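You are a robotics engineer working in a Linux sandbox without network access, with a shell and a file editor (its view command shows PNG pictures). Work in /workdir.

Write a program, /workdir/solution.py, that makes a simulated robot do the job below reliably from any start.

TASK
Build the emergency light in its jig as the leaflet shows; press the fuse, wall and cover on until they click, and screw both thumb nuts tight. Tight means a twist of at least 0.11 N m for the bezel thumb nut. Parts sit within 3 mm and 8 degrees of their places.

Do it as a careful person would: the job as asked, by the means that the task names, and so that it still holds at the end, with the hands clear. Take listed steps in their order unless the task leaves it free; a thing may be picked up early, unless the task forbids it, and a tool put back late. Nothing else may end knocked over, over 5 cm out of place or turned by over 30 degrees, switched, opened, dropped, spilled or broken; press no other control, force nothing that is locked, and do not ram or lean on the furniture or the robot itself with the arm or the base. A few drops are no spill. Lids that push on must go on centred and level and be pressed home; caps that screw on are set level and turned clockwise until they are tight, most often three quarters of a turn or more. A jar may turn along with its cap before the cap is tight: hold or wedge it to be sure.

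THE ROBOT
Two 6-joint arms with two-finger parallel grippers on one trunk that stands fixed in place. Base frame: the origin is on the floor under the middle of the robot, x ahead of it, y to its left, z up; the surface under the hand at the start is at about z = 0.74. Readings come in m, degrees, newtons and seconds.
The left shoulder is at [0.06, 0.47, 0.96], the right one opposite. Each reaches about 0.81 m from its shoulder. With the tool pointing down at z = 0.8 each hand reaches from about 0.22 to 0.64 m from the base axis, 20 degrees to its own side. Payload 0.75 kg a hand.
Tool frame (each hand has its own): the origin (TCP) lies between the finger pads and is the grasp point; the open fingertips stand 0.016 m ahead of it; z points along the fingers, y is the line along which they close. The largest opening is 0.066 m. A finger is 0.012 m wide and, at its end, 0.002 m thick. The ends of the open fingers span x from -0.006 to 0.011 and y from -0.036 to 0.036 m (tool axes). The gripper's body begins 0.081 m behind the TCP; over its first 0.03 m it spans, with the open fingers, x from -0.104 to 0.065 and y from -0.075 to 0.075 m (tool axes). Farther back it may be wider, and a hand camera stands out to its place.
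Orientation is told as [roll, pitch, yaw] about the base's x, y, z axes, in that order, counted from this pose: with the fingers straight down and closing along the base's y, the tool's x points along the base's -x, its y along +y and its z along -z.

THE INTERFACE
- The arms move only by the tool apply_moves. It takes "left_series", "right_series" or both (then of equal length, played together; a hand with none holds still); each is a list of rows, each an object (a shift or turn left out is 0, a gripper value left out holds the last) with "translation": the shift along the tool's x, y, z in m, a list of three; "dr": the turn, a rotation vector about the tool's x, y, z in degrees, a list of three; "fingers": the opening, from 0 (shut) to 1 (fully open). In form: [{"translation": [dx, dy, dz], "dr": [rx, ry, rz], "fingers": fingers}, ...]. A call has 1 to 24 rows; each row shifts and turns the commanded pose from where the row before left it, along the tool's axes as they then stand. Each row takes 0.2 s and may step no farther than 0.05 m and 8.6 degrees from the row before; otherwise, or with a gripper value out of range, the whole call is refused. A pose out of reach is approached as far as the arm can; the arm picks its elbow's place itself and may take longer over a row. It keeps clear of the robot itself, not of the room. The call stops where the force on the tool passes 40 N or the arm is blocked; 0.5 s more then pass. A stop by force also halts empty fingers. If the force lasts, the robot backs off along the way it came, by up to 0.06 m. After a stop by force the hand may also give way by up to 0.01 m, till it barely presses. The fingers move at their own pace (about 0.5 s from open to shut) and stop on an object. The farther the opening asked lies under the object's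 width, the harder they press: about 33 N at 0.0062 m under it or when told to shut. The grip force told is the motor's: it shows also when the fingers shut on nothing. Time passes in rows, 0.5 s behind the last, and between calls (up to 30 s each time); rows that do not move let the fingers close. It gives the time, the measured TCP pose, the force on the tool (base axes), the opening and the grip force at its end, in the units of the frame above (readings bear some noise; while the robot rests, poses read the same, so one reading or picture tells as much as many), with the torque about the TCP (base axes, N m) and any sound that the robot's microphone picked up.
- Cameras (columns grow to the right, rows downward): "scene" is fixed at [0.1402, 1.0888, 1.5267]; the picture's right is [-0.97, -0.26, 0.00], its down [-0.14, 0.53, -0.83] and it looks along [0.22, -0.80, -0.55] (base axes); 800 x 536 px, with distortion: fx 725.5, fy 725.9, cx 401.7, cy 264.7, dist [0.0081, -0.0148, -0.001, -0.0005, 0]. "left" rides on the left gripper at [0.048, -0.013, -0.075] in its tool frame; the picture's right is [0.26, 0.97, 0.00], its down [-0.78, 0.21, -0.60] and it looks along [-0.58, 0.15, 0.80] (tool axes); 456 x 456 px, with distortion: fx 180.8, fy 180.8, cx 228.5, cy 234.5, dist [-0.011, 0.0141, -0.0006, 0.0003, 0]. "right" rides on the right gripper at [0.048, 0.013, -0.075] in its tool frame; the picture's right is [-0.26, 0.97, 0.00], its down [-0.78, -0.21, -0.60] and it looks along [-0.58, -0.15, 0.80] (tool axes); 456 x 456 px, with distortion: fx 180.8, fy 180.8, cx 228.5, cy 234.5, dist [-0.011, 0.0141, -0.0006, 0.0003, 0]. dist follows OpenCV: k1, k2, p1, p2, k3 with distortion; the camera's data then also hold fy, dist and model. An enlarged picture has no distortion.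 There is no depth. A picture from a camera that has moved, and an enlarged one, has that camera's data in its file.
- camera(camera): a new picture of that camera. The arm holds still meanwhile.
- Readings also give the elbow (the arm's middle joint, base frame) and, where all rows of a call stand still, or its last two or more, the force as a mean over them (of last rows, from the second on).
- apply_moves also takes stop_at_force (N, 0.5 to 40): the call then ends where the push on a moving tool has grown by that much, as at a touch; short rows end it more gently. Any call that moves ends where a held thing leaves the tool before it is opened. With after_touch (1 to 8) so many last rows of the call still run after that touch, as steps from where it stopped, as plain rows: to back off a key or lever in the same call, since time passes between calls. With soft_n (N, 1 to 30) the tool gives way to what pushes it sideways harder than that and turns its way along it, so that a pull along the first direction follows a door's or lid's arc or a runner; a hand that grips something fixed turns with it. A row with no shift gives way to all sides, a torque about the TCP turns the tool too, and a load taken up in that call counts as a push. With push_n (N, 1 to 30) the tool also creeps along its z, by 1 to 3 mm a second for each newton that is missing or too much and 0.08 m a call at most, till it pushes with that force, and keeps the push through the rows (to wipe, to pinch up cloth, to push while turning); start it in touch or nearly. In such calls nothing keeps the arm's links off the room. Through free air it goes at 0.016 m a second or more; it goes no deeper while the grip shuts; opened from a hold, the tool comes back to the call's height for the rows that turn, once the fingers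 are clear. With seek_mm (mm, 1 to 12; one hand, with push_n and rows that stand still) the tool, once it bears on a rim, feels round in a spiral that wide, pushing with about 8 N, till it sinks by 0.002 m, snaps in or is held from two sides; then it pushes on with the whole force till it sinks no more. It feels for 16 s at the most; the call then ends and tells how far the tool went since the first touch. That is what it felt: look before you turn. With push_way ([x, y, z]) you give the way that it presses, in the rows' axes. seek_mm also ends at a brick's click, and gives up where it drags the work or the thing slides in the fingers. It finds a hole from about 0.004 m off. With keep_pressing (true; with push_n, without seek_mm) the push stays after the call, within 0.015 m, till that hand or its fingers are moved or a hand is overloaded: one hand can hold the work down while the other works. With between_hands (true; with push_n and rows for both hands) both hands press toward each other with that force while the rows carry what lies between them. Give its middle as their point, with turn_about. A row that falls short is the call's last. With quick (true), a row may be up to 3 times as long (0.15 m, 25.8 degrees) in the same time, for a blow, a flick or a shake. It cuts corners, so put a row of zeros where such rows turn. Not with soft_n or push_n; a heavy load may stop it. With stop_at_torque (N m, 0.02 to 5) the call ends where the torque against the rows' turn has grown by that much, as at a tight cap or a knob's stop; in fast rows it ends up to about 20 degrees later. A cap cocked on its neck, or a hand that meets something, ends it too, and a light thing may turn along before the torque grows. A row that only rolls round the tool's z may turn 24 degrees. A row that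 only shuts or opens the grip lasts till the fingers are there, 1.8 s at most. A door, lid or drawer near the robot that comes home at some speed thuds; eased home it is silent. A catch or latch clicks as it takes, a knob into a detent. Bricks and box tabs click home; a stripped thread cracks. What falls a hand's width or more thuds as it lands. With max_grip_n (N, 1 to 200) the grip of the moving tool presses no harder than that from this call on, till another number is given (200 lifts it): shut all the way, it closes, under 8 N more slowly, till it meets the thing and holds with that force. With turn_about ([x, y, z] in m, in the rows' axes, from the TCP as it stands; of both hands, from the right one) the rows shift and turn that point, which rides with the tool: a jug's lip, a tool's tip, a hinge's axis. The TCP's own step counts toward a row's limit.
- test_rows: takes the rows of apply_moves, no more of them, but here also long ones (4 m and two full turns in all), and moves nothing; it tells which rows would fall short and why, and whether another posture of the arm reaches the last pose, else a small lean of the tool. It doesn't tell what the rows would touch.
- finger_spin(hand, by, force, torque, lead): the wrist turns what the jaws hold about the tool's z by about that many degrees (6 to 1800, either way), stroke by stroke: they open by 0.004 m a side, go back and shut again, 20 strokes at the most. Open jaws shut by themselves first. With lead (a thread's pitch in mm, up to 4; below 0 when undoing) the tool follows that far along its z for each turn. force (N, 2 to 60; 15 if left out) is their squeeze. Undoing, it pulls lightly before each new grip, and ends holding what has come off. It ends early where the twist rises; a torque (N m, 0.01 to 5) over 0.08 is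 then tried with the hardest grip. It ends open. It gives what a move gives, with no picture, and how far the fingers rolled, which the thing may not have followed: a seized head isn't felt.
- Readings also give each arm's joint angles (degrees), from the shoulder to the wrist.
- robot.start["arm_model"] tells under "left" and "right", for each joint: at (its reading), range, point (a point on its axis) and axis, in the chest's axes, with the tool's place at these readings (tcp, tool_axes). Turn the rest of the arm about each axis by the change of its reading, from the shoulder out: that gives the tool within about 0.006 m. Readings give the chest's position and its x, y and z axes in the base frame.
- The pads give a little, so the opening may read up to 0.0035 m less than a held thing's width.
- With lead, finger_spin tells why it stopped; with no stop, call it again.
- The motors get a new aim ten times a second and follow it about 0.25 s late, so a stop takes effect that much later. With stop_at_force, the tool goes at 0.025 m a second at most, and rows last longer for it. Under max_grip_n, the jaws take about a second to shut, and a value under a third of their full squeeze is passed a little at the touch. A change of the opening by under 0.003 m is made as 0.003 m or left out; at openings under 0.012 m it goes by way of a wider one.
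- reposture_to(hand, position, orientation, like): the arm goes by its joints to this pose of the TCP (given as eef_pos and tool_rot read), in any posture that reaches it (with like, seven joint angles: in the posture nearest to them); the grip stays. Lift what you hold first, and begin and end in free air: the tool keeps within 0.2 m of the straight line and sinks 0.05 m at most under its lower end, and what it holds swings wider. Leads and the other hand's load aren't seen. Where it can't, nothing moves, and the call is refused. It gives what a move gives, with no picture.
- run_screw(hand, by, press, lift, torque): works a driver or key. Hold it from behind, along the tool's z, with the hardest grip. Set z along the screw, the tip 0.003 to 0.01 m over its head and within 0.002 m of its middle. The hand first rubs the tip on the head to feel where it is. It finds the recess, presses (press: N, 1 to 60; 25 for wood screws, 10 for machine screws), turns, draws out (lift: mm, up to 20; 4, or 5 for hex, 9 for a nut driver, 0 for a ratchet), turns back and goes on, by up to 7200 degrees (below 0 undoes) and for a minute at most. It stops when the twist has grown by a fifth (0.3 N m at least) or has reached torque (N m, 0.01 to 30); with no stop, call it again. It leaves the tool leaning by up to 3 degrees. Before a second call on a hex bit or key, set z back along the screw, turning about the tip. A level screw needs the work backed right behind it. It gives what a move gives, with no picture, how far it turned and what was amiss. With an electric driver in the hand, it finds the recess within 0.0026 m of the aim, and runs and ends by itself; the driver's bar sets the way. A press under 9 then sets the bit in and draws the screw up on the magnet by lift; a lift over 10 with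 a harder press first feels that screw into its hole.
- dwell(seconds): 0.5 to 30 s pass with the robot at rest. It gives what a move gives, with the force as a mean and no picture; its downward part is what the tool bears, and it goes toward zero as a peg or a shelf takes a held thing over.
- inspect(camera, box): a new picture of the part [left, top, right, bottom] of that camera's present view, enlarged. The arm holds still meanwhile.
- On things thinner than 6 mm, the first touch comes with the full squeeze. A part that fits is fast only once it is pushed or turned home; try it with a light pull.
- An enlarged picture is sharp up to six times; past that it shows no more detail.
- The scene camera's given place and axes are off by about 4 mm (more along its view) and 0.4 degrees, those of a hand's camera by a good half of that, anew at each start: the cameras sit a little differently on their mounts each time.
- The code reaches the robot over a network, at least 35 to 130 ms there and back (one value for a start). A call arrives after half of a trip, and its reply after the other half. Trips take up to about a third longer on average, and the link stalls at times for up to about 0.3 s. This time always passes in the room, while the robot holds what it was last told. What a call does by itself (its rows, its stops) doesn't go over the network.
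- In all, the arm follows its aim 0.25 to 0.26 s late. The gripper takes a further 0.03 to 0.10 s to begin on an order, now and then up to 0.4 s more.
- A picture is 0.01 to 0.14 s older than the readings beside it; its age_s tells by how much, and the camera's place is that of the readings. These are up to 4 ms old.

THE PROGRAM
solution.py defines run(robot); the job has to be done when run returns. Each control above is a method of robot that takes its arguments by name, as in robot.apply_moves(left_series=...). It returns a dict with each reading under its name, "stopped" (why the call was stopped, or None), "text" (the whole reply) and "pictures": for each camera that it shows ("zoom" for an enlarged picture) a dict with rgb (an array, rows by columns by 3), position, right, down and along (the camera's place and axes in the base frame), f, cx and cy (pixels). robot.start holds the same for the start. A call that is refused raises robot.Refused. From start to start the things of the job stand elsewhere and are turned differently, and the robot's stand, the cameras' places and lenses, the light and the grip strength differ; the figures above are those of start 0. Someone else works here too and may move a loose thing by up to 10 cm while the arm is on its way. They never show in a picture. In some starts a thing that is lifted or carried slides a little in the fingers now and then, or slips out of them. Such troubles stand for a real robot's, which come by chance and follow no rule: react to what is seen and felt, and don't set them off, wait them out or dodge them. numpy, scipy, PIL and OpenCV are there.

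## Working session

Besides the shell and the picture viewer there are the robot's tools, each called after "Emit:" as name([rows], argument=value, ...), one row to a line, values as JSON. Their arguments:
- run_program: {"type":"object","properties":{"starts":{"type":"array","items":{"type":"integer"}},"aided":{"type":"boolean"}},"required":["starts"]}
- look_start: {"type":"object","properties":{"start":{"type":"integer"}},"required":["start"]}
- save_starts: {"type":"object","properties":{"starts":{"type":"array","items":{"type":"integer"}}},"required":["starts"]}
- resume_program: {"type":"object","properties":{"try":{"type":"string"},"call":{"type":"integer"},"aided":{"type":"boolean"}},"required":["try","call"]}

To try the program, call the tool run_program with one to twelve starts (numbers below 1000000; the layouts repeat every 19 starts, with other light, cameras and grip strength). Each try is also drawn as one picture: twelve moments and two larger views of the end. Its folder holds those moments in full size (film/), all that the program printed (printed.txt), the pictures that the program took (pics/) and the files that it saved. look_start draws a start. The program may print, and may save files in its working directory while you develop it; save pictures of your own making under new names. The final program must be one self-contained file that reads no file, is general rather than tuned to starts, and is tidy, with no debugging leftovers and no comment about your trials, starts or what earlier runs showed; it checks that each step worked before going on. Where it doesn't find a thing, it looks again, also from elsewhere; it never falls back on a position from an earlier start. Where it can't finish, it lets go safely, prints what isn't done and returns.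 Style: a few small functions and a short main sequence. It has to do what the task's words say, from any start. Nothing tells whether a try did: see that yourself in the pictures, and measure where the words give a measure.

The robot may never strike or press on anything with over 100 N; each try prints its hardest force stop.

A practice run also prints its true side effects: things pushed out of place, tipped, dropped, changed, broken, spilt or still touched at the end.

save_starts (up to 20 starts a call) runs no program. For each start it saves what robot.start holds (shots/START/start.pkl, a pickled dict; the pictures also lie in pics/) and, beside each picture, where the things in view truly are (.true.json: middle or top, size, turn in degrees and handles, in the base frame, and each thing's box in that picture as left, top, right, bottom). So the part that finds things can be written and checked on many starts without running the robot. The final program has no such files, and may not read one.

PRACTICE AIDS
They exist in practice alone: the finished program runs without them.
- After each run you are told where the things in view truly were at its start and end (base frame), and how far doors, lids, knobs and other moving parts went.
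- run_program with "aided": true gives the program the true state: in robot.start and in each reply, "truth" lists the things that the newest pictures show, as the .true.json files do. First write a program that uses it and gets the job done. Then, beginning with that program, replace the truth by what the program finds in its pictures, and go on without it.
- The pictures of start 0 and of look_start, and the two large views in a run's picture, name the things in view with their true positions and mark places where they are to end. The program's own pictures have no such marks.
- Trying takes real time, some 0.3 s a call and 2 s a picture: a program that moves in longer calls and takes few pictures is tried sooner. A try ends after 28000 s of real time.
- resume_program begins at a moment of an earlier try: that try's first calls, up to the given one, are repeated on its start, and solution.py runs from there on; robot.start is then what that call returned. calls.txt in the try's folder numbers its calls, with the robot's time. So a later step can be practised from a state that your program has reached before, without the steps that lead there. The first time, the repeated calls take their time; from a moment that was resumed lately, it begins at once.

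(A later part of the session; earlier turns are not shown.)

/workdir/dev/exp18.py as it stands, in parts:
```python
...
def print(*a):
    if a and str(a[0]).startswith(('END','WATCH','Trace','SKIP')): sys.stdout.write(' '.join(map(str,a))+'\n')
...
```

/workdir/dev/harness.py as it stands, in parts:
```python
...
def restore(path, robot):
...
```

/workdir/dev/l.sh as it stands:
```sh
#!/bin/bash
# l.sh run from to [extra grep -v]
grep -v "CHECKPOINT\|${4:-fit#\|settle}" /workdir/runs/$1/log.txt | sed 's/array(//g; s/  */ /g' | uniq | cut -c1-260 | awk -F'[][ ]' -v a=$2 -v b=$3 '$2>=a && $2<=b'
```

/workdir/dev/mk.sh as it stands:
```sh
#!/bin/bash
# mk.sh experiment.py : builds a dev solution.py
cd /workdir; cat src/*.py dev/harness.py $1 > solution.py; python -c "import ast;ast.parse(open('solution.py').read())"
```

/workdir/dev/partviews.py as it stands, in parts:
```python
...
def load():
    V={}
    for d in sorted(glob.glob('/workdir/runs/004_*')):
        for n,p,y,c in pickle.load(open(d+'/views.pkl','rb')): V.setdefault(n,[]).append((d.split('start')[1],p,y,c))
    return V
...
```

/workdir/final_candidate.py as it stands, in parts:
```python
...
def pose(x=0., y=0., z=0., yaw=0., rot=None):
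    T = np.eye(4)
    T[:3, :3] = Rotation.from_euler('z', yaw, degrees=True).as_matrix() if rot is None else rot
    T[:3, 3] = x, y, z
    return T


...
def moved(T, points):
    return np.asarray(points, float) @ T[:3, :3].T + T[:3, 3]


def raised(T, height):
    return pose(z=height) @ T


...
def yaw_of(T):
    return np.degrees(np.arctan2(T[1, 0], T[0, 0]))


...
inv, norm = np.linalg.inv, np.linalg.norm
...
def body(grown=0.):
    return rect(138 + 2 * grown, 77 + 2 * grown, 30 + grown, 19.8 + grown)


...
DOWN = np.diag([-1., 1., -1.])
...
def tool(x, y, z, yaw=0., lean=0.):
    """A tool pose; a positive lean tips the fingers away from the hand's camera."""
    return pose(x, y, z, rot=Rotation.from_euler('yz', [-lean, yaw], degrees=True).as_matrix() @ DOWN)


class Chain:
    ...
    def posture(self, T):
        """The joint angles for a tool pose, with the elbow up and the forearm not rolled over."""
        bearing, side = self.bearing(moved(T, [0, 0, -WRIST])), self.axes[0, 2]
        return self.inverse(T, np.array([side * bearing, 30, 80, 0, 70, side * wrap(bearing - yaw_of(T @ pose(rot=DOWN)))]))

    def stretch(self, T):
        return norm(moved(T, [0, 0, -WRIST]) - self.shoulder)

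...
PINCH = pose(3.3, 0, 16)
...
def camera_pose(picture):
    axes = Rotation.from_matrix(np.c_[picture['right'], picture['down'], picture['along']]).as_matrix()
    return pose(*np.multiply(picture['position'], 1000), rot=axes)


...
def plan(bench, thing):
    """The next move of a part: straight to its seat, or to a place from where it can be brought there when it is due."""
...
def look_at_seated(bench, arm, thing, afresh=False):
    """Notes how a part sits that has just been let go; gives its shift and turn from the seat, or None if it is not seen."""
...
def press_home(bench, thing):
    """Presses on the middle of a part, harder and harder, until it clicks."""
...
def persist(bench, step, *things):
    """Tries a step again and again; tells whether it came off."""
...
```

```bash
cd /workdir; cat src/d_chain.py; ls runs/043_start45/film runs/043_start45/pics | head -40; ls runs/043_start45/pics | wc -l
```

```text
# ---------------------------------------------------------------- the arms

DOWN = np.diag([-1., 1., -1.])
WRIST, REACH = 199.7, 594.


def tool(x, y, z, yaw=0., lean=0.):
    """A tool pose; a positive lean tips the fingers away from the hand's camera."""
    return pose(x, y, z, rot=Rotation.from_euler('yz', [-lean, yaw], degrees=True).as_matrix() @ DOWN)


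class Chain:
    """An arm's kinematics, from its model."""

    def __init__(self, model, chest):
        used = [k for k, axis in enumerate(model['axis']) if any(axis)]
        self.used, self.at = used, np.array(model['at'])[used]
        self.axes, self.points = unit(np.array(model['axis'])[used]), (np.array(model['point'])[used] + chest) * 1000
        self.limits = np.array(model['range'])[used]
        axes = Rotation.from_matrix(np.transpose(model['tool_axes'])).as_matrix()
        self.tcp = pose(*(np.add(model['tcp'], chest) * 1000), rot=axes)
        self.shoulder = self.points[1]

    def forward(self, q):
        """The tool's pose, and its twist (tool axes) for a degree of each joint."""
        T, axes, points = np.eye(4), [], []
        for R, axis, point in zip(Rotation.from_rotvec(self.axes * (q - self.at)[:, None], degrees=True).as_matrix(),
                                  self.axes, self.points):
            axes.append(T[:3, :3] @ axis)
            points.append(moved(T, point))
            T = T @ pose(*(point - R @ point), rot=R)
        T = T @ self.tcp
        return T, np.c_[np.radians(np.cross(axes, T[:3, 3] - points)) @ T[:3, :3], axes @ T[:3, :3]].T

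    def inverse(self, goal, q):
        for _ in range(30):
            T, J = self.forward(q)
            step = np.linalg.solve(J.T @ J + 1e-4 * np.eye(6), J.T @ untwist(inv(T) @ goal))
            q = q + step * min(1, 20 / (abs(step).max() + 1e-9))
            if abs(step).max() < 1e-3:
                break
        return q

    def bearing(self, point):
        return np.degrees(np.arctan2(point[1] - self.shoulder[1], point[0] - self.shoulder[0]))

    def posture(self, T):
        """The joint angles for a tool pose, with the elbow up and the forearm not rolled over."""
        bearing, side = self.bearing(moved(T, [0, 0, -WRIST])), self.axes[0, 2]
        return self.inverse(T, np.array([side * bearing, 30, 80, 0, 70, side * wrap(bearing - yaw_of(T @ pose(rot=DOWN)))]))

    def stretch(self, T):
        return norm(moved(T, [0, 0, -WRIST]) - self.shoulder)

    def within_reach(self, T):
        """The pose, drawn toward the shoulder as far as it has to be."""
        wrist = moved(T, [0, 0, -WRIST]) - self.shoulder
        beyond = norm(wrist[:2]) - np.sqrt(max(REACH ** 2 - wrist[2] ** 2, 0))
        return pose(*(-max(beyond, 0) * unit(wrist[:2]))) @ T


PINCH = pose(3.3, 0, 16)


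def finger_shape(gap):
    """Both fingers (tool axes); only the edges that run to the tips are fitted."""
    def finger(side):
        def ring(x0, x1, inner, outer):
            y0, y1 = sorted([side * (gap / 2 + inner), side * (gap / 2 + outer)])
            return np.array([[x1, y1], [x0, y1], [x0, y0], [x1, y0]])
        waist = ring(-19.4, 17.7, 4.9, 24)
        end = loft([(waist, -34), (ring(-1.8, 8.4, 0.1, 0.2), np.array([16, 15.2, 15.2, 16]))])
        long = end.edges[..., 2].max(1) > 0
        root = loft([(None, -85), (ring(-20, 24, 7, 32), -85), (ring(-26, 27, 7, 30), -61), (ring(-24, 30, 6, 29), -52),
                     (ring(-22, 28, 5.5, 28), -43), (waist, -34)])
        return Shape(end.tris, end.edges[long], end.normals[long]) + root.hiding_only()
    return finger(1) + finger(-1)


@lru_cache(64)
def hand_points(gap):
    """Points on the outside of the fingers, and on the underside of the gripper's body and camera (tool axes)."""
    fingers = [(x, side * (gap / 2 + y * max(2.5, min(0.48 * up, 28))), 16 - up)
               for up in (0, 2, 4, 7, 10, 14, 18, 23, 28, 34, 41, 50, 60, 72) for side in (-1, 1) for y in (0.2, 0.6, 1)
               for x in np.linspace(-2.3 - 0.35 * up, 8.9 + 0.25 * up, 5)]
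    back = [(x, y, -81) for x in np.linspace(-104, 65, 18) for y in np.linspace(-75, 75, 16)]
    back += [(x, y, -70) for x in (33, 48, 63) for y in (-28, -14, 0, 14, 28)]
    return np.array(fingers), np.array(back, float)


def calibrate(arms):
    """Sets each arm's reading errors and camera mount, and the places of the things, so that all sightings agree."""
    things = list(dict.fromkeys(thing for arm in arms for _, thing, _ in arm.sightings))

    def unpack(x):
        places = x[12 * len(arms):].reshape(-1, 3)
        return (zip(arms, x[:12 * len(arms)].reshape(-1, 12)),
                {thing: pose(a, b, thing.level, yaw) for thing, (a, b, yaw) in zip(things, places)})

    def errors(x):
        (owns, places), out = unpack(x), []
        for arm, own in owns:
            mount = arm.told_mount @ twist(own[6:])
            out += [inv(arm.chain.forward(q + own[:6])[0] @ mount @ seen.pose) @ places[thing]
                    for q, thing, seen in arm.sightings]
            out += [inv(mount @ seen.pose) for seen in arm.finger_fits]
        out = np.array(out)
        return np.c_[out[:, :3, 3], Rotation.from_matrix(out[:, :3, :3]).as_rotvec(degrees=True)]

    x = np.r_[np.ravel([np.r_[arm.offsets, untwist(inv(arm.told_mount) @ arm.mount)] for arm in arms]),
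              np.ravel([(*thing.pose[:2, 3], yaw_of(thing.pose)) for thing in things])]
    prior = np.r_[np.tile([2, 1, 1, 4, 2, 4, 2, 2, 4, 0.3, 0.3, 0.3], len(arms)) ** -2., np.zeros(3 * len(things))]
    weights = np.array([inv(inv(seen.weight + 1e-3 * np.eye(6)) + spread(0.25, 0.1))
                        for arm in arms for seen in [s for _, _, s in arm.sightings] + arm.finger_fits])
    for sweep in range(8):
        e = errors(x)
        if sweep < 2:
            J = np.stack([(errors(x + 1e-3 * d) - e) / 1e-3 for d in np.eye(len(x))], 2)
        misfit = np.einsum('ki,kij,kj->k', e, weights, e) * (sweep > 1)
        w = weights / (1 + misfit / max(15, 2 * np.median(misfit)))[:, None, None]
        x -= np.linalg.solve(np.diag(prior) + np.einsum('kia,kij,kjb->ab', J, w, J),
                             prior * x + np.einsum('kia,kij,kj->a', J, w, e))
    owns, places = unpack(x)
    for arm, own in owns:
        arm.offsets, arm.mount = own[:6], arm.told_mount @ twist(own[6:])
    for thing in things:
        thing.pose = places[thing]
    log('calibrate', [arm.offsets for arm in arms], misfit.round().astype(int))  #DEV
runs/043_start45/film:
00_0s.png
01_38s.png
02_60s.png
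03_99s.png
04_181s.png
05_256s.png
06_319s.png
07_442s.png
08_604s.png
09_789s.png
10_878s.png
11_982s.png

runs/043_start45/pics:
000_left.json
000_left.png
000_right.json
000_right.png
000_scene.json
000_scene.png
006_zoom.json
006_zoom.png
008_zoom.json
008_zoom.png
011_zoom.json
011_zoom.png
013_zoom.json
013_zoom.png
015_zoom.json
015_zoom.png
018_zoom.json
018_zoom.png
023_zoom.json
023_zoom.png
028_zoom.json
028_zoom.png
033_zoom.json
033_zoom.png
038_zoom.json
388
```

View /workdir/runs/043_start45/film.png

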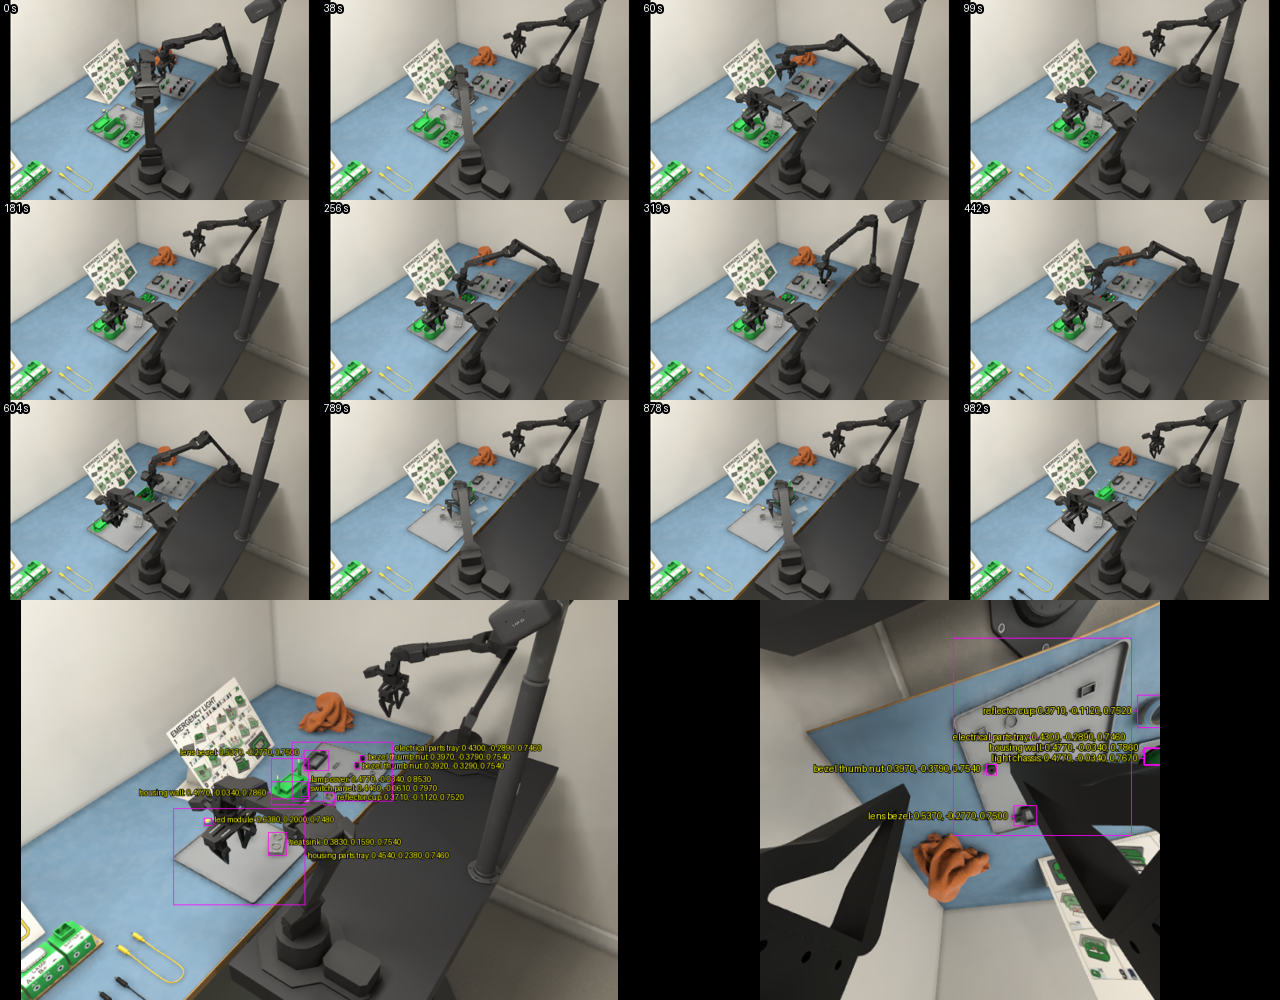

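```bash
cd /workdir; cat dev/lib2.py; python3 -c "
from PIL import Image
a=[Image.open(f'runs/043_start45/film/{n}.png') for n in ('09_789s','10_878s')]
print(a[0].size)
W=Image.new('RGB',(1400,700))
for i,im in enumerate(a):
    s=im.size[0]/800
    W.paste(im.crop((int(230*s),int(150*s),int(470*s),int(390*s))).resize((700,700),Image.LANCZOS),(700*i,0))
W.save('/tmp/a.png')"
```

```text
import os,glob
os.makedirs('/tmp/w',exist_ok=True);os.chdir('/tmp/w')
for f in sorted(glob.glob('/workdir/src/*.py')): exec(compile(open(f).read(),f,'exec'))
exec(open('/workdir/dev/harness.py').read())
exec('\n'.join(open('/workdir/dev/lib.py').read().split('\n')[2:]))
QUIET=False
def log(*a):
    if not QUIET: print(*a)
def record(*a): pass
def checkpoint(*a): pass
def fitpic(run,k,size=300,gamma=.7,dots=True):
    d=pickle.load(open(glob.glob(f'/workdir/runs/{run}/fits/%04d.pkl'%k)[0],'rb'));im=(255*(cv2.imdecode(d['jpg'],1)/255.)**gamma).astype(np.uint8)
    s=size/456;im=cv2.resize(im,(size,size),interpolation=cv2.INTER_AREA if s<1 else cv2.INTER_CUBIC)
    if dots:
        for u in (d['uv']+.5)*s-.5: cv2.circle(im,(int(u[0]*16),int(u[1]*16)),9,(255,0,255),-1,cv2.LINE_AA,4)
    cv2.putText(im,'%d %s %.2f'%(k,d['name'],d['match']),(3,12),0,.42,(255,255,0));return im
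def loadfit(path):
    d=pickle.load(open(path,'rb'))
    v=View(dict(rgb=cv2.imdecode(d['jpg'],1),f=d['f'],cx=d['centre'][0],cy=d['centre'][1]),d['camera'])
    return v,d
def fits_named(pred,runs='034_*'):
    out=[]
    for r in sorted(glob.glob('/workdir/runs/'+runs)):
        for l in open(r+'/log.txt'):
            if 'fit#' in l:
                k=int(l.split('fit#')[1].split()[0]); name=l.split('fit#')[1].split(' ',1)[1].split(' m=')[0]; m=float(l.split(' m=')[1].split()[0]); n=int(l[1:].split()[0])
                if pred(name,m,n): out.append((r.split('/')[-1],k,name,m,n,r+'/fits/%04d.pkl'%k))
    return out
(640, 400)
```

View /tmp/a.png

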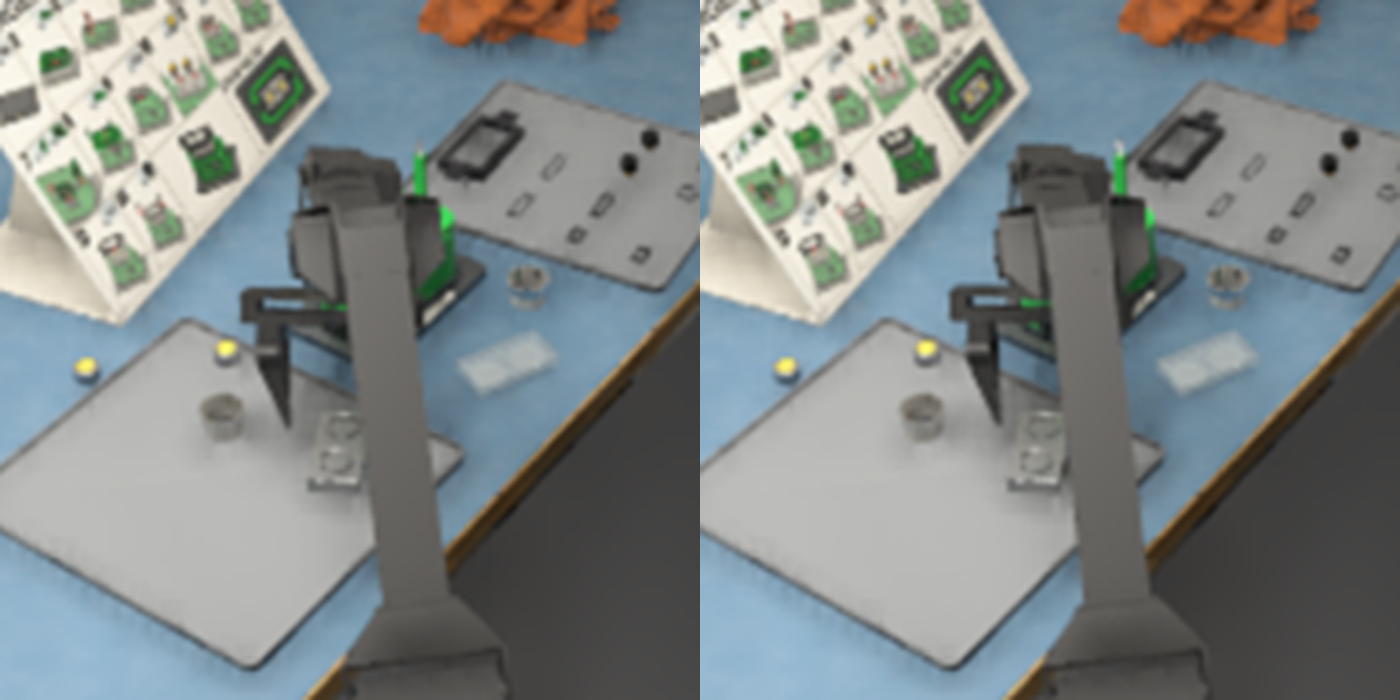

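```bash
cd /workdir; export OMP_NUM_THREADS=1 OPENBLAS_NUM_THREADS=1; cat > /tmp/t45.py <<'EOF'
exec(open('/workdir/dev/lib2.py').read())
b,_,_=restore('/workdir/runs/043_start45/ck_after_fit_the_cover.pkl',None)
T=b.things; s=T['sink']; arm=b.arms[0]
G=tool(-12,0,9,0,-30)@inv(PINCH)
print(s.pose[:3,3],yaw_of(s.pose))
for turn in (0,180):
    H=s.pose@pose(yaw=turn)@G
    print('turn',turn,'tcp',H[:3,3],'x',H[:3,0],'z',H[:3,2],'stretch',arm.chain.stretch(H),'q',arm.chain.posture(H))
    for up in (0,13):
        c=T['cover']
        for x in (-56,56):
            print(up,'post',moved(c.pose,[x,0,81]),moved(inv(raised(H,up))@c.pose,[x,0,81]))
        P=moved(inv(raised(H,up))@c.pose,np.c_[body(),np.full(len(body()),6)])
        print(up,'rim',P[np.argsort(norm(P[:,:2],axis=1))[:3]])
print(arm.chain.points, arm.chain.axes, arm.chain.tcp)
EOF
timeout 100 python3 /tmp/t45.py; dev/l.sh 043_start45 431 433 'xxx'
```

```text
[380.99 156.68 742.88] 118.79007170425709
turn 0 tcp [381.49 155.65 764.09] x [ 0.42 -0.76  0.5 ] z [ 0.24 -0.44 -0.87] stretch 355.742731521425 q [ 39.74  29.17 119.33  73.31  10.9   88.07]
0 post [470.22  20.83 891.79] [203.16 -13.18 -30.12]
0 post [467.28 -91.13 890.98] [286.58  43.32  18.79]
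0 rim [[148.22   2.87  24.48]
 [148.62  -2.33  24.75]
 [148.6    8.09  24.68]]
13 post [470.22  20.83 891.79] [196.66 -13.15 -18.86]
13 post [467.28 -91.13 890.98] [280.08  43.35  30.05]
13 rim [[141.72   2.91  35.74]
 [142.12  -2.3   36.  ]
 [142.1    8.12  35.94]]
turn 180 tcp [380.39 157.65 764.09] x [-0.42  0.76  0.5 ] z [-0.24  0.44 -0.87] stretch 544.0490287406107 q [ 47.4   55.38  63.39  -7.    90.53 -12.04]
0 post [470.22  20.83 891.79] [ -77.48   13.18 -192.14]
0 post [467.28 -91.13 890.98] [-161.55  -43.32 -239.93]
0 rim [[ -97.29   -2.87 -117.26]
 [ -97.72    2.33 -117.48]
 [ -97.65   -8.09 -117.49]]
13 post [470.22  20.83 891.79] [ -83.98   13.15 -180.89]
13 post [467.28 -91.13 890.98] [-168.05  -43.35 -228.68]
13 rim [[-103.79   -2.91 -106.  ]
 [-104.22    2.3  -106.22]
 [-104.15   -8.12 -106.23]]
[[  60.1  470.   911.9]
 [  60.1  470.   959.9]
 [ 113.7  406.4 1254.2]
 [ 242.4  253.5 1262.3]
 [ 306.8  177.1 1266.3]
 [ 305.8  178.3 1161.6]] [[ 0.    0.   -1.  ]
 [ 0.76  0.64  0.  ]
 [ 0.76  0.64  0.  ]
 [-0.64  0.76 -0.04]
 [ 0.76  0.64 -0.  ]
 [ 0.01 -0.01  1.  ]] [[  -1.      0.     -0.01  304.9 ]
 [   0.      1.      0.01  179.4 ]
 [   0.01    0.01   -1.   1066.6 ]
 [   0.      0.      0.      1.  ]]
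[431 699] fit#171 sink m=0.84 n=970 d=[ 0.04 0.01 0.41 -0.04 -0.05 -0. ]
[431 699] settle [ 0.71 -0.32 -0.39 -0.13 -0.05 0.06] [-1.3 -0.26 -0.1 0.12]
[432 701] TEXT apply_moves ['stopped in row 4 (left hand): the force on the tool passed its limit at 40 N (the readings are from after the stop); the commanded pose is now the measured one'] None
[432 701] MISHAP the left arm stopped: stopped in row 4 (left hand): the force on the tool passed its limit at 40 N (the readings are from after the stop); the commanded pose is now the measured one
```

```bash
cd /workdir; export OMP_NUM_THREADS=1 OPENBLAS_NUM_THREADS=1; cat > /tmp/t46.py <<'EOF'
exec(open('/workdir/dev/lib2.py').read())
from PIL import Image
import pickle
out=[]
for s in (0,3):
    st=pickle.load(open(f'/workdir/shots/{s}/start.pkl','rb'))
    p=st['pictures']['scene']; C=camera_pose(p); im=p['rgb']
    for side in ('right',):
        R=Rotation.from_euler('xyz',st[side+'_tool_rot'],degrees=True).as_matrix()@DOWN
        T=pose(*np.multiply(st[side+'_eef_pos'],1000),rot=R)
        def px(P):
            Q=moved(inv(C)@T,np.array(P,float)); return Q[...,:2]/Q[...,2:]*p['f']+(p['cx'],p['cy'])
        c=px([0,0,-100]); k=4; x0,y0=(c-90).astype(int)
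        z=cv2.resize((255*(im[y0:y0+180,x0:x0+180]/255.)**.6).astype(np.uint8),None,fx=k,fy=k,interpolation=cv2.INTER_CUBIC)
        def line(a,b,col):
            a,b=[tuple(int(v) for v in (px(q)-(x0,y0)+.5)*k) for q in (a,b)]; cv2.line(z,a,b,col,1)
        for zz in (-81,-111):
            q=[(-104,-75,zz),(65,-75,zz),(65,75,zz),(-104,75,zz)]
            for i in range(4): line(q[i],q[i-1],(255,0,0))
        line((0,0,16),(0,0,-200),(0,255,0))
        for zz in (-140,-170,-200): line((-104,0,zz),(65,0,zz),(255,255,0))
        out.append(z)
Image.fromarray(np.hstack(out)).save('/tmp/a.png')
EOF
timeout 100 python3 /tmp/t46.py
```

```text
(no output)
```

View /tmp/a.png

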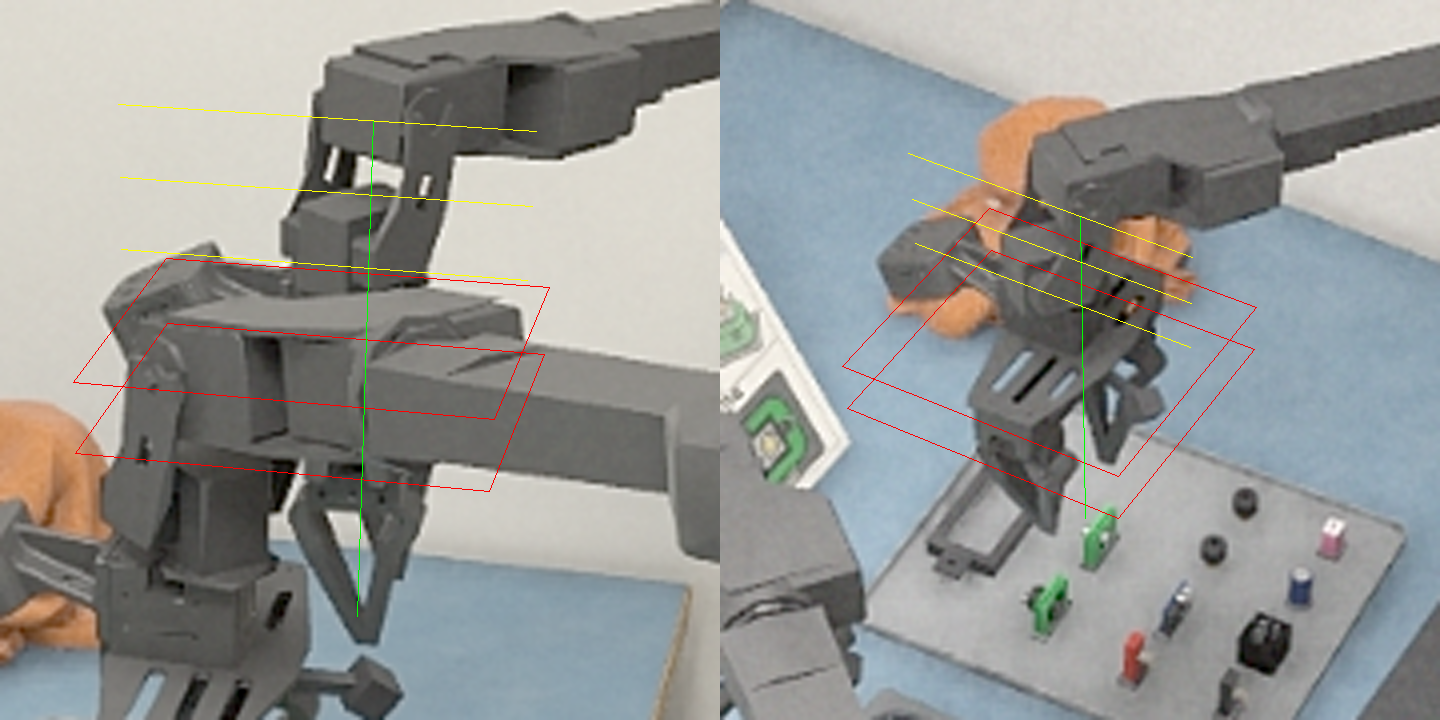

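```bash
cd /workdir; python3 - <<'EOF'
import re
p='src/d_chain.py'; s=open(p).read()
s=s.replace('''    """Points on the outside of the fingers, and on the underside of the gripper's body and camera (tool axes)."""''','''    """Points on the outside of the fingers, and on the gripper's body, camera, bracket and wrist (tool axes)."""''')
s=s.replace('''    back += [(x, y, -70) for x in (33, 48, 63) for y in (-28, -14, 0, 14, 28)]
''','''    back += [(x, y, -70) for x in (33, 48, 63) for y in (-28, -14, 0, 14, 28)]
    back += [(-110, y, z) for y in range(-28, 29, 14) for z in range(-93, -166, -12)]
    back += [(x, y, z) for x in (-36, 36) for y in range(-36, 37, 18) for z in range(-96, -230, -19)]
''')
open(p,'w').write(s)
EOF
cat > dev/exp26.py <<'EOF'
LIMIT=400
def dev_run(robot):
    bench,_,_=restore('/workdir/runs/043_start50/ck_after_fit_the_cover.pkl',robot)
    T=bench.things
    c=T['cover']
    c.clicked=False
    arm=press_home(bench,c)
    print('clicked',c.clicked,look_at_seated(bench,arm,c))
    persist(bench,clear_away)
EOF
dev/mk.sh dev/exp26.py; export OMP_NUM_THREADS=1 OPENBLAS_NUM_THREADS=1; cat > /tmp/t45.py <<'EOF'
exec(open('/workdir/dev/lib2.py').read())
b,_,_=restore('/workdir/runs/043_start45/ck_after_fit_the_cover.pkl',None)
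T=b.things
def free_places(bench,thing):
    for x in (300,340,380):
        for y in (60,100,140,-150):
            for yaw in range(0,180,30): yield pose(x,y,742,yaw)
t=time.time()
for n in ['sink','left led','right led','left cup','right cup','lens','bezel','left nut','right nut']:
    try: plan(b,T[n])
    except Mishap as e: print(e)
print(time.time()-t)
EOF
timeout 250 python3 /tmp/t45.py
```

```text
PLAN sink left cost 0.7 direct inf lean 10 grasp [0.   0.   7.37] 0 to [300.  60. 742.] -90 stretch [416, 446] room [[8, 8], [8, 8]]
PLAN left led left cost 2.0 direct 2.0 lean 25 grasp [0.   0.   8.61] 0 to [469.02 -14.3  842.33] -77 stretch [513, 565] room [[8, 8], [4, 8]]
PLAN right led left cost 2.7 direct 2.7 lean 30 grasp [0. 0. 9.] 0 to [467.94 -55.28 842.04] -47 stretch [535, 568] room [[8, 8], [4, 8]]
PLAN left cup right cost 0.9 direct 0.9 lean 20 grasp [ 0.    0.   11.71] 0 to [469.02 -14.3  842.33] 58 stretch [397, 551] room [[8, 8], [8, 8]]
PLAN right cup left cost 3.8 direct 3.8 lean 30 grasp [ 0.   0.  12.5] 0 to [467.94 -55.28 842.04] -77 stretch [425, 579] room [[8, 8], [4, 8]]
PLAN lens right cost 1.2 direct 1.2 lean 20 grasp [0.   0.   6.71] 0 to [468.59 -34.94 862.69] 88 stretch [451, 557] room [[8, 8], [8, 8]]
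PLAN bezel right cost 2.0 direct 2.0 lean 20 grasp [0.   0.   4.21] 0 to [468.63 -34.98 868.79] 88 stretch [495, 558] room [[8, 8], [4, 8]]
PLAN left nut right cost 2.4 direct 2.4 lean 25 grasp [ 0.    0.   10.11] 0 to [470.19  20.88 885.69] 43 stretch [277, 567] room [[8, 8], [8, 8]]
PLAN right nut right cost 0.6 direct 0.6 lean 10 grasp [0.   0.   8.87] 0 to [467.24 -91.08 884.88] 43 stretch [322, 542] room [[8, 8], [8, 8]]
10.761152267456055
```

Emit:
resume_program(try="043_start50", call=372, aided=true)

```text
start 50: the program ran to its end; ended at 632 s after 22 calls; force stops 0; side effects: none; picture: runs/044_start50/film.png
truly, at the start (base frame, m): light chassis middle [0.296, 0.3, 0.759], turned -90.0 degrees; heat sink middle [0.334, 0.141, 0.754], turned 150.0 degrees; lamp lens middle [0.28, -0.036, 0.746], turned -102.0 degrees; reflector cup middle [0.44, 0.186, 0.756], turned -90.0 degrees; led module middle [0.542, 0.2, 0.752], turned -63.0 degrees; reflector cup middle [0.44, 0.122, 0.756], turned -90.0 degrees; led module middle [0.645, 0.266, 0.748], turned -178.0 degrees; lens bezel middle [0.513, -0.274, 0.75], turned -87.0 degrees; red battery contact middle [0.354, -0.2, 0.763], turned -87.0 degrees; black battery contact middle [0.286, -0.203, 0.763], turned -87.0 degrees; changeover relay middle [0.296, -0.26, 0.762], turned -87.0 degrees; charger board middle [0.36, -0.257, 0.757], turned -87.0 degrees; capacitor middle [0.299, -0.317, 0.757], turned -87.0 degrees; switch panel middle [0.437, -0.216, 0.761], turned -87.0 degrees; socket panel middle [0.438, -0.288, 0.761], turned -87.0 degrees; housing wall middle [0.404, 0.3, 0.772], turned -90.0 degrees
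truly, at the end (base frame, m): light chassis middle [0.424, -0.03, 0.767], turned -90.0 degrees; heat sink middle [0.334, 0.141, 0.754], turned 150.0 degrees; lamp lens middle [0.28, -0.036, 0.746], turned -102.0 degrees; reflector cup middle [0.44, 0.186, 0.756], turned -90.0 degrees; led module middle [0.542, 0.2, 0.752], turned -63.0 degrees; reflector cup middle [0.44, 0.122, 0.756], turned -90.0 degrees; led module middle [0.645, 0.266, 0.748], turned -178.0 degrees; lens bezel middle [0.509, -0.276, 0.75], turned -86.0 degrees; switch panel middle [0.393, -0.058, 0.797], turned -90.0 degrees; socket panel middle [0.424, -0.094, 0.797], turned 0.0 degrees; housing wall middle [0.424, -0.03, 0.786], turned -90.0 degrees; lamp cover middle [0.424, -0.03, 0.853], turned -90.0 degrees; bezel thumb nut middle [0.361, -0.321, 0.754], turned -86.0 degrees; bezel thumb nut middle [0.364, -0.371, 0.754], turned -86.0 degrees; electrical parts tray middle [0.401, -0.282, 0.746], turned -86.0 degrees; housing parts tray middle [0.404, 0.238, 0.746], turned -90.0 degrees
clicked False [ 0.4   0.69  2.33 -0.6   0.88 -0.93]
END calls 394 clock 631.7 real 22 cpu 3
```

```bash
cd /workdir; dev/l.sh 044_start50 0 1000 'xxx'; grep -h "cover" runs/043_start41/log.txt | grep truth | head
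```

```text
[376 608] fit#0 work m=0.54 n=291 d=[-0.71 -0.54 0.65 0.09 -0.79 -0.25]
[377 609] settle [-0.88 1.56 -0.48 -0.08 0.16 0.01] [-1.2 -0.15 0.3 0.02]
[378 610] settle [0.65 1.13 0.99 0.06 0.08 0.02] [2.48 0.12 0.15 0.04]
[379 611] settle [ 0.54 0.25 -0.16 -0.08 0.08 0.05] [-0.41 -0.16 0.16 0.1 ]
[381 614] press 8 [427.64 -31.38 844.08] [6.8, 8.6, 12.6] 0.0
[382 615] press 13 [427.64 -31.48 843.98] [2.9, 3.3, 16.1] 0.0
[383 616] press 18 [427.64 -31.48 843.98] [0.5, 0.4, 20.7] 0.0
[384 618] press 22 [427.73 -31.57 843.88] [-3.1, -3.8, 21.6] 0.0
[385 619] press 25 [427.82 -31.57 843.88] [-1.3, -1.5, 24.4] 0.0
[386 620] press 28 [427.52 -31.47 843.68] [-3.2, -4.6, 26.1] 0.0
[387 621] press 28 [427.52 -31.47 843.68] [-2.7, -3.7, 26.2] 0.0
[391 625] fit#1 work m=0.31 n=909 d=[ 0.64 0.26 -0.44 0.03 -0.01 0.02]
[391 625] fit#2 seated cover m=0.55 n=452 d=[ 0.4 0.69 2.33 -0.6 0.88 -0.93]
[391 625] seated [(0.45, [0.5 , 0.08, 0.66, 1.21, 0.02, 0.03])), (0.55, [ 0.4 , 0.69, 2.33, -0.6 , 0.88, -0.93])), (0.55, [ 0.49, 0.77, 2.14, -0.62, 0.87, -0.9 ]))]
[391 625] truth None ([424., -30., 767.]), 'yaw', -90.0, 'tilt', 0, [0.752, 0.782])
```

```bash
cd /workdir; cat > dev/exp27.py <<'EOF'
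LIMIT=300
def dev_run(robot):
    def show(tag,r):
        print(tag,r.get('heard'),[(np.array(r[s+'_eef_pos'])*1000,r[s+'_ft_force'],r[s+'_finger_gap']) for s in ('left','right') if r[s+'_eef_pos'][2]<0.9],
              [(t['centre'],t['foot_top_z']) for t in r.get('truth') or [] if 'cover' in t['name']])
    r=robot.start; show('start',r)
    side='left' if r['left_eef_pos'][2]<0.9 else 'right'
    show('dwell',robot.dwell(seconds=3))
    R=Rotation.from_euler('xyz',r[side+'_tool_rot'],degrees=True).as_matrix()@DOWN
    for k in range(8):
        show(k,robot.apply_moves(**{side+'_series':[{'translation':(R.T@[0,0,.003]).tolist()}]}))
EOF
dev/mk.sh dev/exp27.py; dev/l.sh 043_start50 335 346; for s in 39 41 42 46 47 49 54 55 45 50 52; do echo $s; grep -h "PLAN cover\|INSERT cover\|gripped cover" runs/043_start$s/log.txt | sed 's/  */ /g' | cut -c1-200; done
```

```text
[335 530] at [ 0.05 0.5 -0.52 0.13 -0.01 0.35] [-6.8, -7.3, 7.8]
[335 530] INSERT switch -0.5167169724766154 attempt 0
[339 534] seated [(0.64, [-0.07, 0.04, 0.03, 0.45, -0.15, -0.14])), (0.64, [ 0.02, 0.2 , 0.36, 0.84, -0.19, -0.32])), (0.65, [-0. , 0.64, 0.16, 1.7 , -0.3 , -0.51]))]
[339 534] truth ([393., -58., 797.]), 'yaw', -90.0, 'tilt', 0, [0.78, 0.814]) ([424., -30., 767.]), 'yaw', -90.0, 'tilt', 0, [0.752, 0.782])
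[339 534] RESULT switch [-0.07 0.04 0.03 0.45 -0.15 -0.14] False
[339 534] PLAN cover left cost 3.0 direct 3.0 lean 20 grasp [-18. 0. 9.71] 0 to [427.53 -33.41 809.86] -91 stretch [468, 558] room [[8, 8], [4, 8]]
[346 550] down 66 [ 1.01 1.04 0.64 -0.08 0.06 0.35]
39
[346 555] PLAN cover left cost 3.1 direct 3.1 lean 20 grasp [-18. 0. 9.71] 0 to [479.09 19.52 809.53] -90 stretch [508, 559] room [[8, 8], [4, 8]]
[356 576] gripped cover gap 51.5 width 50.2 slip [-0.33 0.61 -0.75 -0.21 -0.01 -0.45] 32.8
[370 603] INSERT cover 1.8068947146718983 attempt 0
41
[356 582] PLAN cover left cost 2.8 direct 2.8 lean 15 grasp [-18. 0. 9.29] 0 to [425.95 24.05 809.45] -89 stretch [453, 529] room [[8, 8], [4, 8]]
[366 604] gripped cover gap 51.4 width 50.2 slip [-0.55 -0.11 -0.38 0.16 0.05 0.04] 32.7
[380 627] INSERT cover 1.6523585021254803 attempt 0
42
[402 606] PLAN cover left cost 3.0 direct 3.0 lean 15 grasp [-18. 0. 9.29] 0 to [423.22 -27.33 810.03] -90 stretch [459, 566] room [[8, 8], [4, 8]]
[414 627] gripped cover gap 51.3 width 50.2 slip [-1.12 0.95 -0.66 -0.36 0.4 0.12] 33.5
[426 647] INSERT cover 1.3616504196814958 attempt 0
46
[401 630] PLAN cover left cost 4.1 direct 4.1 lean 35 grasp [ 0. 0. 10.87] 0 to [523.05 21.01 809.4 ] -90 stretch [551, 568] room [[8, 8], [4, 8]]
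[413 652] gripped cover gap 51.5 width 50.2 slip [-0.76 -0.35 0.72 -0.11 0.01 -0.33] 31.1
[431 689] INSERT cover 1.3225465668990637 attempt 0
47
[367 592] PLAN cover left cost 3.7 direct 3.7 lean 35 grasp [ 0. 0. 10.87] 0 to [472.07 -31.81 809.86] -91 stretch [509, 565] room [[8, 8], [4, 8]]
[375 610] gripped cover gap 51.5 width 50.2 slip [ 1.38 -0.02 0.55 -0.22 -0.26 0.27] 32.0
[393 650] INSERT cover 1.3388817921618283 attempt 0
49
[357 566] PLAN cover left cost 2.8 direct 2.8 lean 15 grasp [-18. 0. 9.29] 0 to [422.06 -29.51 810.24] -90 stretch [454, 564] room [[8, 8], [4, 8]]
[368 586] gripped cover gap 51.5 width 50.2 slip [ 1.04 0.41 0.07 -0.22 0.18 -0.32] 32.6
[383 610] INSERT cover 1.496693590979703 attempt 0
54
[441 706] PLAN cover left cost 6.2 direct 6.2 lean 40 grasp [-18. 0. 11.21] 0 to [ 422.7 -128.65 810.18] -90 stretch [466, 575] room [[8, 8], [4, 8]]
[449 721] gripped cover gap 51.5 width 50.2 slip [ 0.25 -0.48 0.29 0.04 0.13 -0.1 ] 33.0
[463 743] INSERT cover 1.8466584621240827 attempt 0
55
[352 541] PLAN cover left cost 3.2 direct 3.2 lean 20 grasp [-18. 0. 9.71] 0 to [475.64 17.51 809.84] -90 stretch [498, 558] room [[8, 8], [4, 8]]
[362 561] gripped cover gap 51.3 width 50.2 slip [ 0.37 0.82 -1.64 0.08 0.2 0.35] 33.6
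[384 610] INSERT cover 0.6787164191022157 attempt 1
45
[383 612] PLAN cover left cost 3.7 direct 3.7 lean 35 grasp [ 0. 0. 10.87] 0 to [468.31 -34.29 810.25] -90 stretch [506, 562] room [[8, 8], [4, 8]]
[396 635] gripped cover gap 51.6 width 50.2 slip [-1.02 0.35 0.8 -0.1 -0.62 0.71] 32.7
[414 669] INSERT cover 1.4433656432122461 attempt 1
50
[339 534] PLAN cover left cost 3.0 direct 3.0 lean 20 grasp [-18. 0. 9.71] 0 to [427.53 -33.41 809.86] -91 stretch [468, 558] room [[8, 8], [4, 8]]
[349 553] gripped cover gap 51.5 width 50.2 slip [-0.76 0.21 -0.64 -0.13 -0.63 -0.13] 33.6
[368 594] INSERT cover 2.008578590293496 attempt 0
52
[347 545] PLAN cover left cost 2.8 direct 2.8 lean 15 grasp [-18. 0. 9.29] 0 to [424.83 21.37 809.48] -90 stretch [453, 530] room [[8, 8], [4, 8]]
[358 566] gripped cover gap 51.5 width 50.2 slip [ 0.08 -0.18 -0.8 -0.43 0.12 0.09] 33.1
[372 588] INSERT cover 1.4510554728822171 attempt 0
```

Emit:
resume_program(try="043_start50", call=370, aided=true)

```text
start 50: the program ran to its end; ended at 607 s after 9 calls; force stops 0; side effects: none; picture: runs/045_start50/film.png
truly, at the start (base frame, m): light chassis middle [0.296, 0.3, 0.759], turned -90.0 degrees; heat sink middle [0.334, 0.141, 0.754], turned 150.0 degrees; lamp lens middle [0.28, -0.036, 0.746], turned -102.0 degrees; reflector cup middle [0.44, 0.186, 0.756], turned -90.0 degrees; led module middle [0.542, 0.2, 0.752], turned -63.0 degrees; reflector cup middle [0.44, 0.122, 0.756], turned -90.0 degrees; led module middle [0.645, 0.266, 0.748], turned -178.0 degrees; lens bezel middle [0.513, -0.274, 0.75], turned -87.0 degrees; red battery contact middle [0.354, -0.2, 0.763], turned -87.0 degrees; black battery contact middle [0.286, -0.203, 0.763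], turned -87.0 degrees; changeover relay middle [0.296, -0.26, 0.762], turned -87.0 degrees; charger board middle [0.36, -0.257, 0.757], turned -87.0 degrees; capacitor middle [0.299, -0.317, 0.757], turned -87.0 degrees; switch panel middle [0.437, -0.216, 0.761], turned -87.0 degrees; socket panel middle [0.438, -0.288, 0.761], turned -87.0 degrees; housing wall middle [0.404, 0.3, 0.772], turned -90.0 degrees
truly, at the end (base frame, m): light chassis middle [0.424, -0.03, 0.767], turned -90.0 degrees; heat sink middle [0.334, 0.141, 0.754], turned 150.0 degrees; lamp lens middle [0.28, -0.036, 0.746], turned -102.0 degrees; reflector cup middle [0.44, 0.186, 0.756], turned -90.0 degrees; led module middle [0.542, 0.2, 0.752], turned -63.0 degrees; reflector cup middle [0.44, 0.122, 0.756], turned -90.0 degrees; led module middle [0.645, 0.266, 0.748], turned -178.0 degrees; lens bezel middle [0.509, -0.276, 0.75], turned -86.0 degrees; switch panel middle [0.393, -0.058, 0.797], turned -90.0 degrees; socket panel middle [0.424, -0.094, 0.797], turned 0.0 degrees; housing wall middle [0.424, -0.03, 0.786], turned -90.0 degrees; lamp cover middle [0.424, -0.03, 0.853], turned -90.0 degrees; bezel thumb nut middle [0.361, -0.321, 0.754], turned -86.0 degrees; bezel thumb nut middle [0.364, -0.371, 0.754], turned -86.0 degrees; light jig middle [0.424, -0.03, 0.749], turned -90.0 degrees; housing parts tray middle [0.404, 0.238, 0.746], turned -90.0 degrees
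start None [(array([426.8,  -4.1, 832.4]), [-3.5, 2.8, -0.1], 0.0586)] []
dwell snap [(array([426.7,  -4.2, 832.5]), [-2.3, 2.5, 0.1], 0.0586)] []
0 None [(array([425. ,  -2.6, 832.8]), [1.0, -1.3, -1.7], 0.0586)] []
1 None [(array([425.2,  -3.2, 833.4]), [-3.4, 2.9, -4.7], 0.0586)] []
2 None [(array([424.8,  -2.8, 833.5]), [1.2, -1.9, -5.5], 0.0586)] []
3 None [(array([424.2,  -2.6, 834.8]), [-0.6, 0.2, -6.0], 0.0586)] []
4 None [(array([424.4,  -1.8, 837.5]), [0.4, -0.9, -5.7], 0.0586)] []
5 None [(array([424.7,  -1.6, 840.1]), [1.7, -0.3, -6.0], 0.0586)] []
6 None [(array([424.8,  -1.7, 844.1]), [2.9, -2.6, -5.4], 0.0586)] []
7 None [(array([424.7,  -1.8, 846. ]), [1.1, -1.7, -6.7], 0.0586)] []
END calls 9 clock 607.1 real 4 cpu 1
```

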